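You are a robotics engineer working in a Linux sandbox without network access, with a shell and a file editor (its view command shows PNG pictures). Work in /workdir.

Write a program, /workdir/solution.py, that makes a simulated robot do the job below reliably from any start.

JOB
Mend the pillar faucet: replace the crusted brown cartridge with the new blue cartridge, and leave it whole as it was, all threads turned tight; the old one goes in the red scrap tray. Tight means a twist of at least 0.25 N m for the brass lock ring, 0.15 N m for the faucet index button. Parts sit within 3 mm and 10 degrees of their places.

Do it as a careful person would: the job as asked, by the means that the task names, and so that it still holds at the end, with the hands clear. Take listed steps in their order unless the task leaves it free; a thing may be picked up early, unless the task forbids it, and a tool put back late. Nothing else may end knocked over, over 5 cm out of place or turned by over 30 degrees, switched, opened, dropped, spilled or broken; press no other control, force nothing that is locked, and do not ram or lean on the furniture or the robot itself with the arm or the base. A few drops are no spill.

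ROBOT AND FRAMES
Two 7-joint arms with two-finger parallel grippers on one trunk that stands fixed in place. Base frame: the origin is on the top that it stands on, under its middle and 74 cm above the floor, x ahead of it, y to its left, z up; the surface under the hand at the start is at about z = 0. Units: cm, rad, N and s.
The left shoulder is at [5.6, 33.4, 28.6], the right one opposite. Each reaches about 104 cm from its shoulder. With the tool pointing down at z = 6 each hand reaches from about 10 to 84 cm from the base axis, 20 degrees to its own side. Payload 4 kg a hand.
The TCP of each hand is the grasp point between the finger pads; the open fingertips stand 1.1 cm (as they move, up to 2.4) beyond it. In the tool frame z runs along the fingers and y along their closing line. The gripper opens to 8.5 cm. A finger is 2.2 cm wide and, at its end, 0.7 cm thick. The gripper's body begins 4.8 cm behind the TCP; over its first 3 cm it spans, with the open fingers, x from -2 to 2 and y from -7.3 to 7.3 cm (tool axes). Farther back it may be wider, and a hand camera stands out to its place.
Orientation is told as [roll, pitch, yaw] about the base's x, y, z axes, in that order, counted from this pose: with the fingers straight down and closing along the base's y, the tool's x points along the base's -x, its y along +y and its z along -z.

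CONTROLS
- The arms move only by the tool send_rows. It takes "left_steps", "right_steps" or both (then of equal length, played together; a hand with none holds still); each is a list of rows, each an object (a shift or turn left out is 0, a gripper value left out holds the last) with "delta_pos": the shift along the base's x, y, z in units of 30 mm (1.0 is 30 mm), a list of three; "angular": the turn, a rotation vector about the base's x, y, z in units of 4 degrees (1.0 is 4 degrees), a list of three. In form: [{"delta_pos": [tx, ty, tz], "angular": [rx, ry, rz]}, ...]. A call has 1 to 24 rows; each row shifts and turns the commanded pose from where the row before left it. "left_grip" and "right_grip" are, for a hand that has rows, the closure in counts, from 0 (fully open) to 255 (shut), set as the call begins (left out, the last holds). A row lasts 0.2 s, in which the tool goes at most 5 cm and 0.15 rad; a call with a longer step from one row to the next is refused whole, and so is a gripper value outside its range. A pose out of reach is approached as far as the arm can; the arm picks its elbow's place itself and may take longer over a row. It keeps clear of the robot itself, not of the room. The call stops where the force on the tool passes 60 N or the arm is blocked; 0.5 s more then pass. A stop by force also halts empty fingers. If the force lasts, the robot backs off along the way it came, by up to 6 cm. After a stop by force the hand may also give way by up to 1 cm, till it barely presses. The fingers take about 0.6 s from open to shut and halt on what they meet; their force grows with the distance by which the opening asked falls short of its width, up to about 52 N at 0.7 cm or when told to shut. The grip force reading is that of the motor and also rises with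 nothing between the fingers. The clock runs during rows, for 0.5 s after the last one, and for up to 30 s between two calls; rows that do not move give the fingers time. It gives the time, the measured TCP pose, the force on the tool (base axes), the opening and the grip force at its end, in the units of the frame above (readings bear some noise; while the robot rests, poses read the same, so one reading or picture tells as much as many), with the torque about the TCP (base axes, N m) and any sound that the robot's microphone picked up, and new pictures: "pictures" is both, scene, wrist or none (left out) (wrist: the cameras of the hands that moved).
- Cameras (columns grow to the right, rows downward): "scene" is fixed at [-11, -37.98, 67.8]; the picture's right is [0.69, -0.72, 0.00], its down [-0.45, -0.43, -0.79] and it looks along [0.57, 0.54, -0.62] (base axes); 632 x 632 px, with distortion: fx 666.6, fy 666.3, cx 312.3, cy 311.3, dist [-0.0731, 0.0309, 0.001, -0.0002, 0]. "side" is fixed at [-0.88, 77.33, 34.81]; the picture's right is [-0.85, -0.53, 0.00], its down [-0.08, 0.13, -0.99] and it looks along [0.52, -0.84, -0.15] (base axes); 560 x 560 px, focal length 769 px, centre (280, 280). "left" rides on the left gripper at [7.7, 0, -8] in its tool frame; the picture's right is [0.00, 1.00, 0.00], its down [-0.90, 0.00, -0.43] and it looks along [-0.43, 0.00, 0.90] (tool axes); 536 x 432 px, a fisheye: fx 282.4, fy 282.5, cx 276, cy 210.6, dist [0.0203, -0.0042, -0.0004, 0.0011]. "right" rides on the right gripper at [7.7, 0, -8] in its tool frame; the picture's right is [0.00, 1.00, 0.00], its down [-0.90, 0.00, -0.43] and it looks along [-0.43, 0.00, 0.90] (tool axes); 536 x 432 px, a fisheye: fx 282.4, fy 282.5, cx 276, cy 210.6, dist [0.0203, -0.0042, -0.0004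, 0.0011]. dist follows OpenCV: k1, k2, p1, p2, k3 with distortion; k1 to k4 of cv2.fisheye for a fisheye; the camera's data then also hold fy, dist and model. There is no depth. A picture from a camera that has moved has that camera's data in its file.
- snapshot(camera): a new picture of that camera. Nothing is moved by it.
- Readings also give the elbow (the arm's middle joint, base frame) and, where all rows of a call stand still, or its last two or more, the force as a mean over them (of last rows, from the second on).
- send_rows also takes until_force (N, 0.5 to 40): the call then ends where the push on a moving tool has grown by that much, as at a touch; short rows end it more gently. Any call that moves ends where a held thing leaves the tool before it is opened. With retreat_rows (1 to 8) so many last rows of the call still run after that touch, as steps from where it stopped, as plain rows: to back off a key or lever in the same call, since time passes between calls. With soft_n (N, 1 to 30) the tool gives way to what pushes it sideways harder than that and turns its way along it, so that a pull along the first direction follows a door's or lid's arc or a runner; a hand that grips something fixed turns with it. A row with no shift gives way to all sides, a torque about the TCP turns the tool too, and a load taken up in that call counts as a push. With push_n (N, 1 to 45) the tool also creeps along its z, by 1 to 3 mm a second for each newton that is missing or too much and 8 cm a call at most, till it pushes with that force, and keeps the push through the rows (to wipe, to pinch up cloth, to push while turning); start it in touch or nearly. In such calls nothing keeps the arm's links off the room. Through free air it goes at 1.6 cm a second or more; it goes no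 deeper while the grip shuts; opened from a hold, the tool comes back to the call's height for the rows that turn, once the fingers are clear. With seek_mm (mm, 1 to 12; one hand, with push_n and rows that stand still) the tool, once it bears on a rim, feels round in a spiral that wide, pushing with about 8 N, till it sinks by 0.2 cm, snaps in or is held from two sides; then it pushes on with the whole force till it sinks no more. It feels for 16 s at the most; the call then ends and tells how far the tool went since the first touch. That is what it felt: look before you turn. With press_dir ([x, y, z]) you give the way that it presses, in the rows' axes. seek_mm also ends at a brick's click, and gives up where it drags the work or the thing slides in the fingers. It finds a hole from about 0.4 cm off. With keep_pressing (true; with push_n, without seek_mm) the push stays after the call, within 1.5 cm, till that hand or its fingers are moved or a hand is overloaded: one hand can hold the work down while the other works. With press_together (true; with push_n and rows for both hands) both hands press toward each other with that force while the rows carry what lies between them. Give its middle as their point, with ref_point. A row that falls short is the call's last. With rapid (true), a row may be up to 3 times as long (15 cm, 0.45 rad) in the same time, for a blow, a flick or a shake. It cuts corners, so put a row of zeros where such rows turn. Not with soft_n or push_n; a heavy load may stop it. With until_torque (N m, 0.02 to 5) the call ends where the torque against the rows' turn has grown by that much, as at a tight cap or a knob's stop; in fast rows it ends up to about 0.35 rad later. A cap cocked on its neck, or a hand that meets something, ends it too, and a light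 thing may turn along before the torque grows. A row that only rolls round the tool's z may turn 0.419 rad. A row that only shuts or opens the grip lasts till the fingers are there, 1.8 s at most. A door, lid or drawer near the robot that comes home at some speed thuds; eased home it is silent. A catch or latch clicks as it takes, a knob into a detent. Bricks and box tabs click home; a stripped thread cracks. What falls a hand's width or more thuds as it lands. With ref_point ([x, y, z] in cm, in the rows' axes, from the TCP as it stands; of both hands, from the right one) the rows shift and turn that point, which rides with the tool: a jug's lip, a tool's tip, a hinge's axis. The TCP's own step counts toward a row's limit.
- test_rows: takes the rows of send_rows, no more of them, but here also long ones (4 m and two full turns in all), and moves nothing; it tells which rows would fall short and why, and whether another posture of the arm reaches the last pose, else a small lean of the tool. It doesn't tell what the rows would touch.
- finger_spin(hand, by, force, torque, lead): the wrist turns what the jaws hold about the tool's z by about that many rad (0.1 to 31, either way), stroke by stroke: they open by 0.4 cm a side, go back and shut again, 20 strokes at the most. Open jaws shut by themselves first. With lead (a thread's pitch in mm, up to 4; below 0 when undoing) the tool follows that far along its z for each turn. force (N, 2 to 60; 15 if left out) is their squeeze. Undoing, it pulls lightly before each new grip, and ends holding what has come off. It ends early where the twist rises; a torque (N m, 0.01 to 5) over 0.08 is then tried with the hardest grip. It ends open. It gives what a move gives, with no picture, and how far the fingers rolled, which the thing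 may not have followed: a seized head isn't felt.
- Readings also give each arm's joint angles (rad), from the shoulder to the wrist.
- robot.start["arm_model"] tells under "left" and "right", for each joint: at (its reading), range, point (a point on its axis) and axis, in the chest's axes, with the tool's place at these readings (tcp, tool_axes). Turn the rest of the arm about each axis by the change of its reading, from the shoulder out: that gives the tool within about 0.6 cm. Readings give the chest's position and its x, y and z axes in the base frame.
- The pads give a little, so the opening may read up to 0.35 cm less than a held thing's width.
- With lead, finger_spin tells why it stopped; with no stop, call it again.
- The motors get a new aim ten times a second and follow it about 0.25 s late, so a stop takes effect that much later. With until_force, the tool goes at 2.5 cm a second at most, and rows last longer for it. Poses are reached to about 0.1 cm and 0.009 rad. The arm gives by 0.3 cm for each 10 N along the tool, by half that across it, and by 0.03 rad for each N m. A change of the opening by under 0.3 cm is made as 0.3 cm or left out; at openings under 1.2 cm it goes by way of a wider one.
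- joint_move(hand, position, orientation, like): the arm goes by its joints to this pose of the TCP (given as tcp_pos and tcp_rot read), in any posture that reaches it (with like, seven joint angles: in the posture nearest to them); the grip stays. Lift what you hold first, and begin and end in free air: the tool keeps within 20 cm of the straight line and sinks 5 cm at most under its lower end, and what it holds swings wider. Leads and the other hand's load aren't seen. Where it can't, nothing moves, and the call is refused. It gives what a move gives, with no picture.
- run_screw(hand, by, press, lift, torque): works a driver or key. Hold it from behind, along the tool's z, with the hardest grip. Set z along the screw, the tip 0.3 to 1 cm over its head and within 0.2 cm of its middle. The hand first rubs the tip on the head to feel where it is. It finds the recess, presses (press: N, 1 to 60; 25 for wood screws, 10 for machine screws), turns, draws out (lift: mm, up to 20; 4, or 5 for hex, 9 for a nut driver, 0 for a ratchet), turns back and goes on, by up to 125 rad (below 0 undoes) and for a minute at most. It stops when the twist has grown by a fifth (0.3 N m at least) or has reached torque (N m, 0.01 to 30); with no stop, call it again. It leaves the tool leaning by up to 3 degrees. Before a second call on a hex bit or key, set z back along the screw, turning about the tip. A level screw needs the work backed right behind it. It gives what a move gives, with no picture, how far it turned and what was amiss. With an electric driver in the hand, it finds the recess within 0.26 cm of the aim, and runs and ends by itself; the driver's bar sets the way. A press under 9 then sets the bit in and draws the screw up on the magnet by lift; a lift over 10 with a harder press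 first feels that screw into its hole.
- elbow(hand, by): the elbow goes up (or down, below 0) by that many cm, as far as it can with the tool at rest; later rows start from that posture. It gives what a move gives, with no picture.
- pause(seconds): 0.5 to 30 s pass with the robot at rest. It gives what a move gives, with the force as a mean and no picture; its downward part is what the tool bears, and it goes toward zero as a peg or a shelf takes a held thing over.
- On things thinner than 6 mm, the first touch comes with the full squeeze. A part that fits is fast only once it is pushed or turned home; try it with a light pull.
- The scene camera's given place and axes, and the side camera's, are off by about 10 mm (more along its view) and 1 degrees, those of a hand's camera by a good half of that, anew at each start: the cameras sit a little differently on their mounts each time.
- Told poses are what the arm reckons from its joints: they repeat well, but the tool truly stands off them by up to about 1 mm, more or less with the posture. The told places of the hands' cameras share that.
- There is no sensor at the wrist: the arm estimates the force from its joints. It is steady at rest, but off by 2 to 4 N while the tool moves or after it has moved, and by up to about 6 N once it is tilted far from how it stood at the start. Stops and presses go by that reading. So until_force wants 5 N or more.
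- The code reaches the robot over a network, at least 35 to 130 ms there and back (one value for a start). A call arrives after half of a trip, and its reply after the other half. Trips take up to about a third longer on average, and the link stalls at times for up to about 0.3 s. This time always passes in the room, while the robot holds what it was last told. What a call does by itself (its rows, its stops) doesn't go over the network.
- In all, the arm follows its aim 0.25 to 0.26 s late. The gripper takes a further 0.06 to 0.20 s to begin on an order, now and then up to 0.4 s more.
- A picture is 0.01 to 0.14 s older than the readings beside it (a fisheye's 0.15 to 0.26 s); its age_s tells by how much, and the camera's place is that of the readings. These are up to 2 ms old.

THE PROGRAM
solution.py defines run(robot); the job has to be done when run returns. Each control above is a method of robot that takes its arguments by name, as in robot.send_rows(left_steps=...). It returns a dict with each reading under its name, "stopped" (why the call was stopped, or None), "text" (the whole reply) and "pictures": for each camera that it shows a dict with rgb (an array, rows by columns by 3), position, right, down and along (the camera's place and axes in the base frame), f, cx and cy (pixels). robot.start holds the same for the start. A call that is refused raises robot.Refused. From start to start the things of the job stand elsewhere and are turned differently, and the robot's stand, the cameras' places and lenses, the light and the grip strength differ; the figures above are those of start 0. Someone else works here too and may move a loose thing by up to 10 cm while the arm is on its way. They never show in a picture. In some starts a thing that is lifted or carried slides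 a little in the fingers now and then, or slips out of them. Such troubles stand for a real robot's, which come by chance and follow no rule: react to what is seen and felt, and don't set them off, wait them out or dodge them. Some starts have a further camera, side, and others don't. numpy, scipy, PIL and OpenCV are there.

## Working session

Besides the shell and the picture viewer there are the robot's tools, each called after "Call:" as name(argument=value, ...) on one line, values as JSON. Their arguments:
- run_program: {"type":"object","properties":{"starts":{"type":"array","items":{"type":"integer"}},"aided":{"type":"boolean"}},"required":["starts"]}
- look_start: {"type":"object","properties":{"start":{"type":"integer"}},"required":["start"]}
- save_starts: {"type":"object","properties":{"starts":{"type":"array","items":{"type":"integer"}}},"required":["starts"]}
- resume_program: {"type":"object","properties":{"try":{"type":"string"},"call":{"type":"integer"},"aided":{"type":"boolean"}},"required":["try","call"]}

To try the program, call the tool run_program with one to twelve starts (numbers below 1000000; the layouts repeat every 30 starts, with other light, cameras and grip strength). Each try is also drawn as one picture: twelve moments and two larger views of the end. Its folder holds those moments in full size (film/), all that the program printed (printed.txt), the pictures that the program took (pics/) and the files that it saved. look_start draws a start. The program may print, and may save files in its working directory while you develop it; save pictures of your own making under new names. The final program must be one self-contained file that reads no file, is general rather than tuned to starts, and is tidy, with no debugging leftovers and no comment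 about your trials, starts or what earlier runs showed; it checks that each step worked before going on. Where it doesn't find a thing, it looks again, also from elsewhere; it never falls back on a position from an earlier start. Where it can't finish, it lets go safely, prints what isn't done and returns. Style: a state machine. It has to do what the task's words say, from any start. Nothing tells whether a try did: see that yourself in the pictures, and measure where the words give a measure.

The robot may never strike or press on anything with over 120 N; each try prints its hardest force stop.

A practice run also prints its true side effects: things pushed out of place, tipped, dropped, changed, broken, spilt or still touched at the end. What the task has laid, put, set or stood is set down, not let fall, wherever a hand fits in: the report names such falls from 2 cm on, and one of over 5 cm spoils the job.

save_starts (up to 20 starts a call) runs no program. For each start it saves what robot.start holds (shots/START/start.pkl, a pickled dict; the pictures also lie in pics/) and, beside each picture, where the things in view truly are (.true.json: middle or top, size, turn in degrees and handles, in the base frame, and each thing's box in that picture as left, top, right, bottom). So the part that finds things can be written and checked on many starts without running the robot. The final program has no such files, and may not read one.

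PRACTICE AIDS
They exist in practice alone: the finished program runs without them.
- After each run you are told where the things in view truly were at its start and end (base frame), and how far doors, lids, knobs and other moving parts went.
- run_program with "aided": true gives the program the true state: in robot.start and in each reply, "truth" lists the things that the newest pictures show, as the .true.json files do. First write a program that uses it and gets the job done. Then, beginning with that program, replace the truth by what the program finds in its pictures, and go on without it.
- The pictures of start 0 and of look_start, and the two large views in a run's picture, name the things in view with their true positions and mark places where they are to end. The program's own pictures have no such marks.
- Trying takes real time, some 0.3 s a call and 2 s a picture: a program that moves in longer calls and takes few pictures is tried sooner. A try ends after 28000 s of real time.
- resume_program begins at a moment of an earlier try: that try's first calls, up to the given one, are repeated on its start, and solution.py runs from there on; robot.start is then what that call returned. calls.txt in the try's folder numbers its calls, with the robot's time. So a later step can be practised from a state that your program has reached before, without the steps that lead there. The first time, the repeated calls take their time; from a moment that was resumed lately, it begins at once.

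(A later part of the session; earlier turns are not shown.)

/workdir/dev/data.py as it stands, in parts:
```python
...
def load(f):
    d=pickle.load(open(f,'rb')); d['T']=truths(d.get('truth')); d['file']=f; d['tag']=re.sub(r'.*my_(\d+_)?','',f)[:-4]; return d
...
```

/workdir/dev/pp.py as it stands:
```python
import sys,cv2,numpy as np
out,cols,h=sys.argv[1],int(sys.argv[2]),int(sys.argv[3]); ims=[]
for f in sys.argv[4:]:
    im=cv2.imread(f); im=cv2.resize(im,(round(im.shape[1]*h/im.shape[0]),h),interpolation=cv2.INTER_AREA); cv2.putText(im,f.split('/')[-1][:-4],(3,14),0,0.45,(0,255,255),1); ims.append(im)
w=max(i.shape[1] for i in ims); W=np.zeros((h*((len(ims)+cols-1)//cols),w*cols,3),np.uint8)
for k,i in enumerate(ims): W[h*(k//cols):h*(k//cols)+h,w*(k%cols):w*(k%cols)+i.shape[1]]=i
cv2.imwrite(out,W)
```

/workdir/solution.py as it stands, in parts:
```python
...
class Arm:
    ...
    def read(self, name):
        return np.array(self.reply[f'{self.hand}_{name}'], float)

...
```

View /workdir/runs/061_start159/film.png

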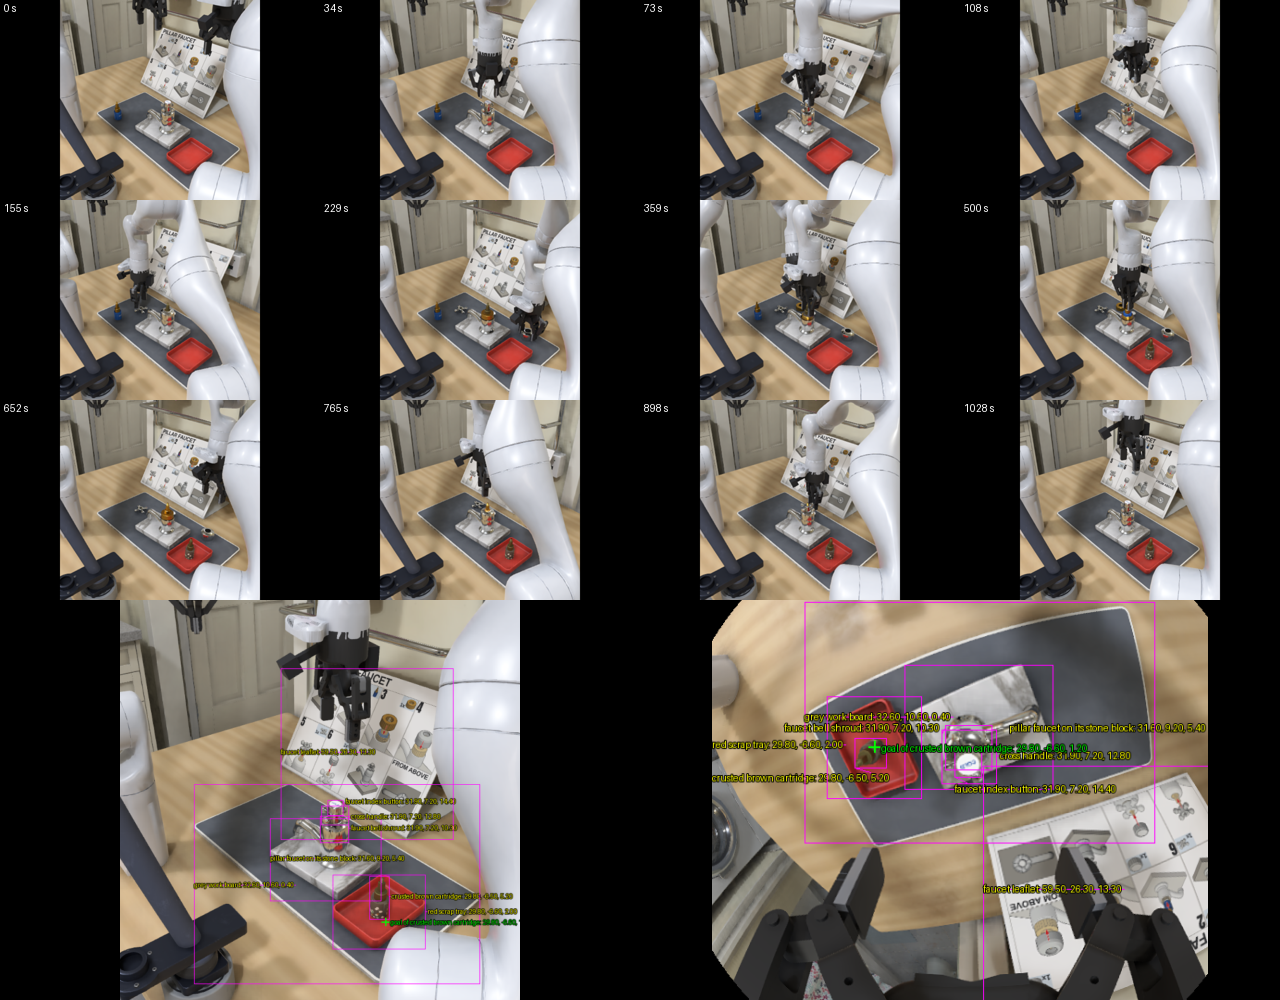

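```bash
cd /workdir && python3 - <<'E'
import glob, json, numpy as np
for s in (159,160,150):
    print('##',s)
    out=[]
    for i,f in enumerate(sorted(glob.glob(f'runs/061_start{s}/pics/*_right.json'))):
        d=json.load(open(f)); p=np.array(d['position']); R=np.array([d['right'],d['down'],d['along']])
        x=-0.9*R[1]-0.43*R[2]; z=-0.43*R[1]+0.9*R[2]
        t=p-7.7*x+8*z
        out.append(f"{f.split('/')[-1][:3]}:({t[0]:.0f},{t[1]:.0f},{t[2]:.0f})")
    print(' '.join(out))
E
```

```text
## 159
000:(37,-8,36) 008:(29,8,32) 012:(32,7,19) 017:(32,7,20) 021:(32,7,19) 026:(32,7,19) 030:(32,7,19) 080:(42,15,19) 089:(42,15,6) 093:(32,7,19) 105:(33,25,19) 114:(33,25,7) 118:(32,7,19) 144:(42,-3,19) 152:(42,-4,8) 156:(32,7,19) 200:(41,22,19) 207:(41,21,7) 212:(32,7,19) 237:(30,-7,19) 244:(30,-7,13) 248:(23,27,19) 252:(23,27,13) 259:(23,27,13) 265:(23,27,13) 271:(23,27,13) 277:(23,27,13) 282:(23,27,13) 293:(32,7,19) 322:(41,22,19) 327:(41,22,6) 338:(32,7,19) 390:(42,-3,19) 395:(42,-3,8) 405:(32,7,19) 423:(33,25,19) 428:(33,25,6) 433:(33,25,19) 436:(41,23,19) 439:(40,23,19) 444:(41,23,19) 447:(40,23,19) 450:(41,23,20) 454:(41,23,19) 464:(41,23,20) 467:(41,23,20) 470:(40,23,20) 478:(41,23,19) 481:(41,23,20) 485:(41,23,19) 491:(41,23,20) 500:(41,23,7) 510:(31,24,20) 517:(31,24,7) 521:(31,24,19) 527:(31,24,6) 537:(32,7,19) 548:(42,15,19) 555:(42,15,6) 564:(32,7,19)
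## 160
000:(37,-7,36) 008:(29,8,32) 012:(37,9,20) 017:(37,9,19) 022:(37,9,19) 027:(37,9,19) 031:(36,10,19) 078:(40,-1,19) 087:(40,-1,6) 092:(36,10,19) 105:(22,18,19) 113:(22,18,7) 118:(36,10,19) 144:(33,26,19) 152:(33,26,8) 156:(36,10,19) 200:(42,-8,19) 207:(42,-8,7) 212:(36,10,19) 241:(30,-7,19) 247:(30,-7,13) 251:(21,7,19) 256:(21,7,13) 261:(21,7,12) 267:(21,7,13) 274:(21,7,13) 280:(21,7,13) 286:(21,7,13) 297:(36,10,19) 323:(42,-8,19) 329:(42,-8,6) 338:(36,10,19) 390:(33,26,19) 395:(32,26,8) 405:(33,26,19) 408:(37,24,19) 411:(37,24,19) 415:(37,24,19) 418:(37,24,19) 423:(37,24,19) 426:(40,31,19) 430:(40,31,8) 441:(24,8,19) 449:(24,8,8) 453:(24,9,19) 457:(24,9,8) 467:(36,10,19) 489:(22,18,19) 494:(22,18,6) 504:(36,10,19) 514:(40,-1,19) 519:(40,-1,6) 529:(36,10,19)
## 150
000:(44,-15,35) 008:(29,8,32) 012:(38,7,19) 017:(38,7,19) 022:(38,7,19) 026:(38,7,19) 030:(38,7,19) 077:(28,14,19) 086:(28,14,6) 090:(38,7,19) 103:(37,24,19) 112:(37,24,7) 116:(38,6,19) 140:(27,21,19) 148:(27,21,8) 152:(38,7,19) 197:(38,6,19) 201:(29,8,32) 205:(33,-6,30) 210:(31,20,30) 214:(27,6,32) 217:(38,6,20) 233:(44,-7,19) 241:(44,-7,7) 245:(38,6,19) 268:(31,-9,19) 274:(31,-10,13) 278:(27,4,20) 284:(27,4,13) 289:(27,4,13) 295:(27,4,13) 302:(27,4,13) 308:(27,4,13) 313:(27,4,13) 325:(38,6,19) 351:(44,-7,19) 357:(44,-7,6) 367:(38,7,19) 420:(27,21,19) 424:(27,21,8) 434:(38,7,19) 451:(37,24,19) 457:(37,24,6) 468:(38,7,19) 479:(28,14,19) 485:(28,14,6) 494:(38,6,20)
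```

```bash
cd /workdir && cmp solution.py dev/final_061.py && echo same && wc -l solution.py && python3 -c "import ast;ast.parse(open('solution.py').read())" && grep -nE "truth|open\(|DEV|LOG|imwrite|pickle" solution.py; ls runs | tail -15; python3 dev/pp.py /tmp/d159.png 2 432 runs/061_start159/pics/{423,428,433,436}_right.png; python3 dev/pp.py /tmp/d160.png 2 432 runs/061_start160/pics/{390,395,405,408}_right.png; ls runs/061_start150/pics | sed -n 1,200p | tr '\n' ' '
```

```text
same
1522 solution.py
058_start147
059_start143
060_start121
061_start149
061_start150
061_start151
061_start152
061_start153
061_start154
061_start155
061_start156
061_start157
061_start158
061_start159
061_start160
000_left.json 000_left.png 000_right.json 000_right.png 000_scene.json 000_scene.png 000_side.json 000_side.png 008_right.json 008_right.png 012_right.json 012_right.png 017_right.json 017_right.png 022_right.json 022_right.png 026_right.json 026_right.png 030_right.json 030_right.png 077_right.json 077_right.png 086_right.json 086_right.png 090_right.json 090_right.png 103_right.json 103_right.png 112_right.json 112_right.png 116_right.json 116_right.png 140_right.json 140_right.png 148_right.json 148_right.png 152_right.json 152_right.png 197_right.json 197_right.png 201_right.json 201_right.png 205_right.json 205_right.png 210_right.json 210_right.png 214_right.json 214_right.png 217_right.json 217_right.png 233_right.json 233_right.png 241_right.json 241_right.png 245_right.json 245_right.png 268_right.json 268_right.png 274_right.json 274_right.png 278_right.json 278_right.png 284_right.json 284_right.png 289_right.json 289_right.png 295_right.json 295_right.png 302_right.json 302_right.png 308_right.json 308_right.png 313_right.json 313_right.png 325_right.json 325_right.png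 351_right.json 351_right.png 357_right.json 357_right.png 367_right.json 367_right.png 420_right.json 420_right.png 424_right.json 424_right.png 434_right.json 434_right.png 451_right.json 451_right.png 457_right.json 457_right.png 468_right.json 468_right.png 479_right.json 479_right.png 485_right.json 485_right.png 494_right.json 494_right.png 
```

View /tmp/d159.png

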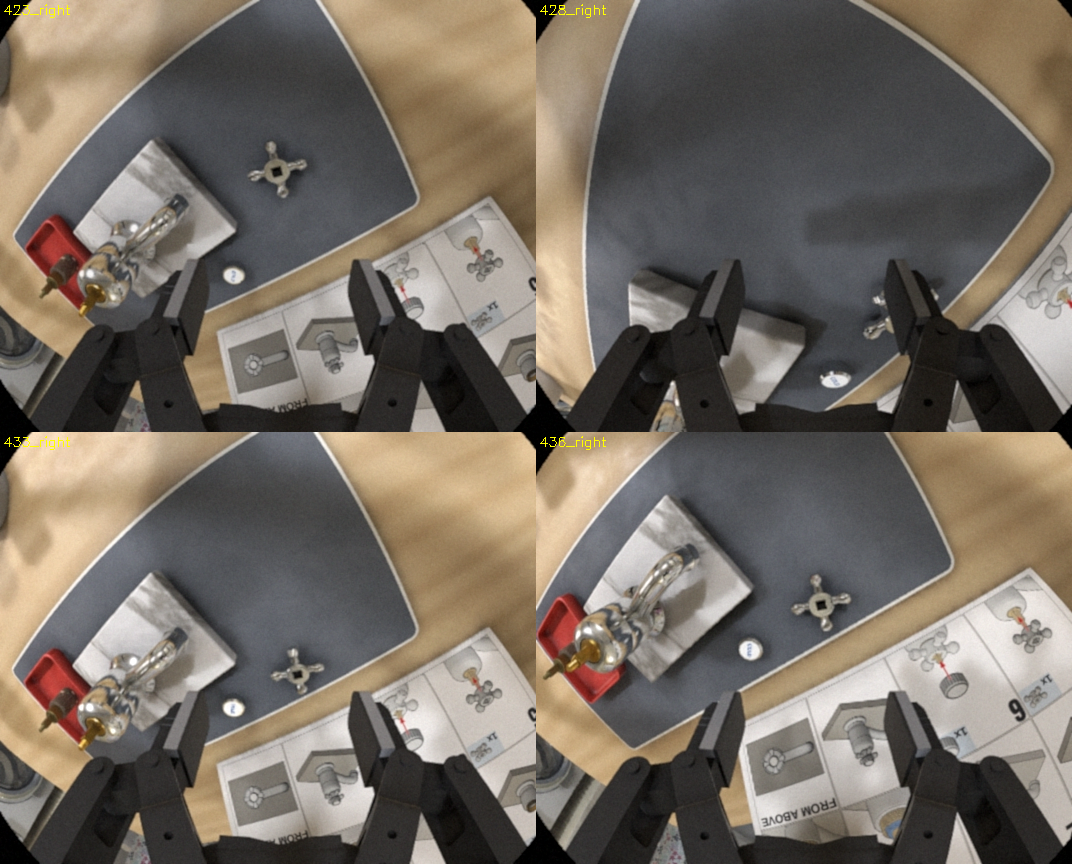

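View /tmp/d160.png

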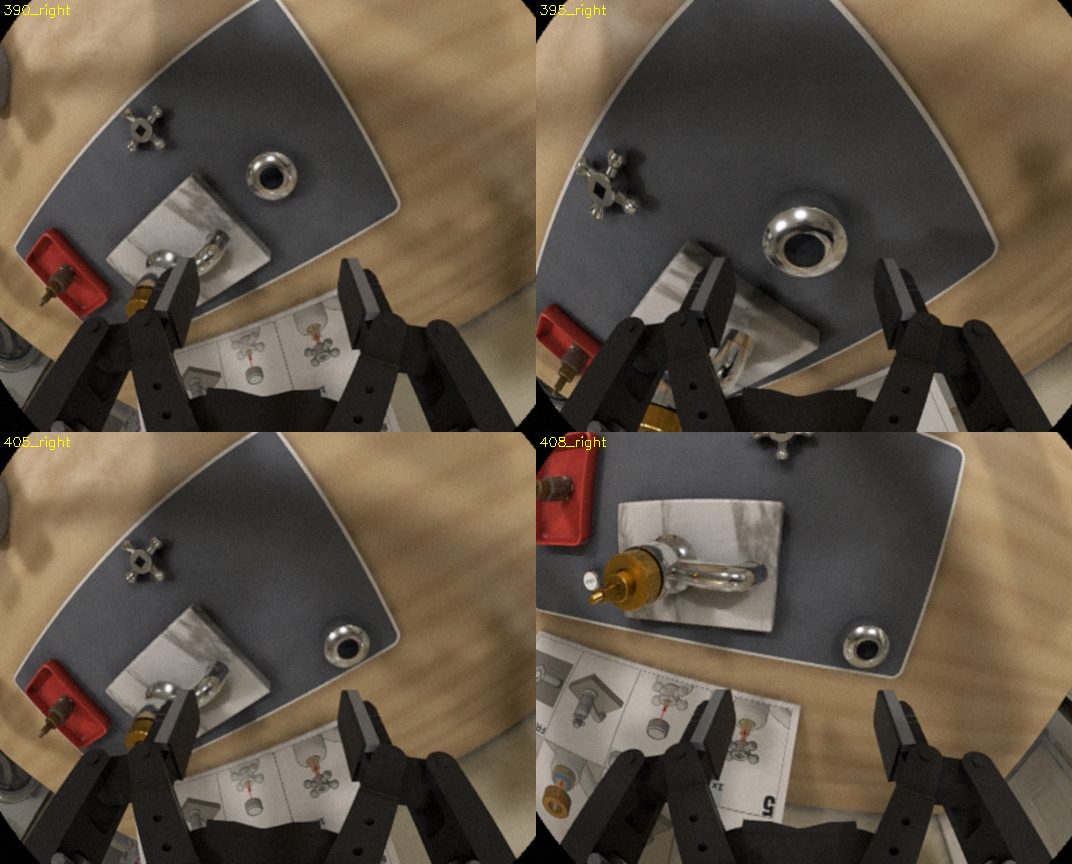

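```bash
cd /workdir && ls runs/061_start160; echo; grep -nE "^ *(42[2-9]|43[0-3])\b" runs/061_start159/calls.txt | cut -c1-260; echo; grep -nE "^ *(39[4-9]|40[0-5])\b" runs/061_start160/calls.txt | cut -c1-260; echo; grep -nE "^ *(18[0-9]|19[0-7]|21[7-9]|22[0-9]|23[0-3])\b" runs/061_start150/calls.txt | cut -c1-260; python3 dev/pp.py /tmp/d150.png 2 432 runs/061_start150/pics/{197,205,217,245}_right.png
```

```text
calls.txt
film
film.png
pics
printed.txt
solution.py

422:422 766.9 s send_rows
423:423 769.7 s elbow
424:424 771.1 s send_rows
425:425 772.3 s send_rows
426:426 772.4 s snapshot
427:427 774.5 s send_rows
428:428 775.7 s send_rows
429:429 775.8 s snapshot
430:430 777.2 s send_rows
431:431 779.2 s elbow
432:432 780.5 s send_rows
433:433 780.6 s snapshot

394:394 721.5 s send_rows
395:395 723.9 s send_rows
396:396 724.9 s send_rows
397:397 726.1 s send_rows
398:398 727.4 s send_rows
399:399 727.5 s snapshot
400:400 728.9 s send_rows
401:401 732.1 s send_rows
402:402 733.3 s send_rows
403:403 733.4 s snapshot
404:404 734.3 s send_rows
405:405 739.7 s send_rows

180:180 341.1 s send_rows
181:181 342.3 s send_rows
182:182 342.4 s snapshot
183:183 343.6 s send_rows
184:184 344.6 s send_rows
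185:185 345.6 s send_rows
186:186 346.4 s send_rows
187:187 349.8 s send_rows
188:188 351.2 s send_rows
189:189 352.9 s send_rows
190:190 354.8 s send_rows
191:191 357.2 s send_rows
192:192 358.6 s send_rows
193:193 360.4 s send_rows
194:194 361.9 s send_rows
195:195 364.7 s elbow
196:196 365.9 s send_rows
197:197 366.0 s snapshot
217:217 404.1 s send_rows
218:218 406.4 s send_rows
219:219 407.6 s send_rows
220:220 412.9 s send_rows
221:221 416.8 s send_rows
222:222 417.8 s send_rows
223:223 419.6 s send_rows
224:224 423.6 s send_rows
225:225 431.4 s joint_move
226:226 433.8 s send_rows
227:227 435.8 s send_rows
228:228 435.9 s snapshot
229:229 441.2 s send_rows
230:230 443.6 s send_rows
231:231 444.6 s send_rows
232:232 445.8 s send_rows
233:233 447.0 s send_rows
```

View /tmp/d150.png

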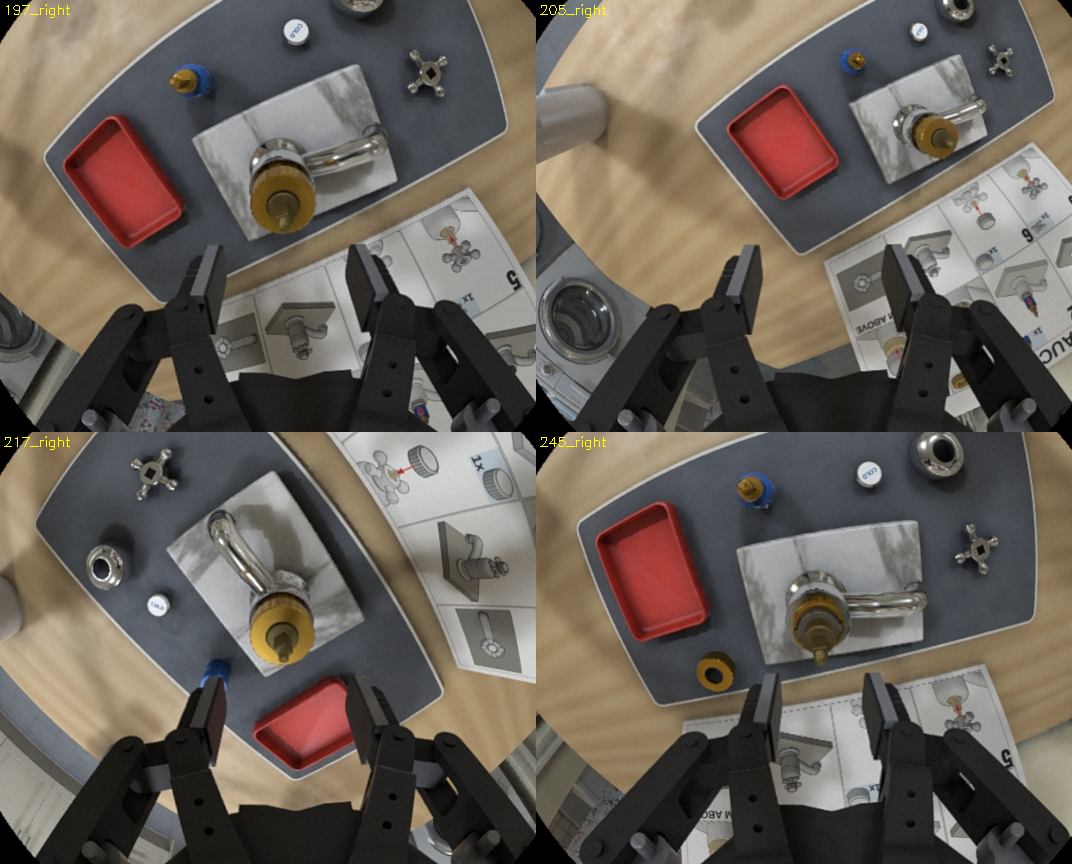

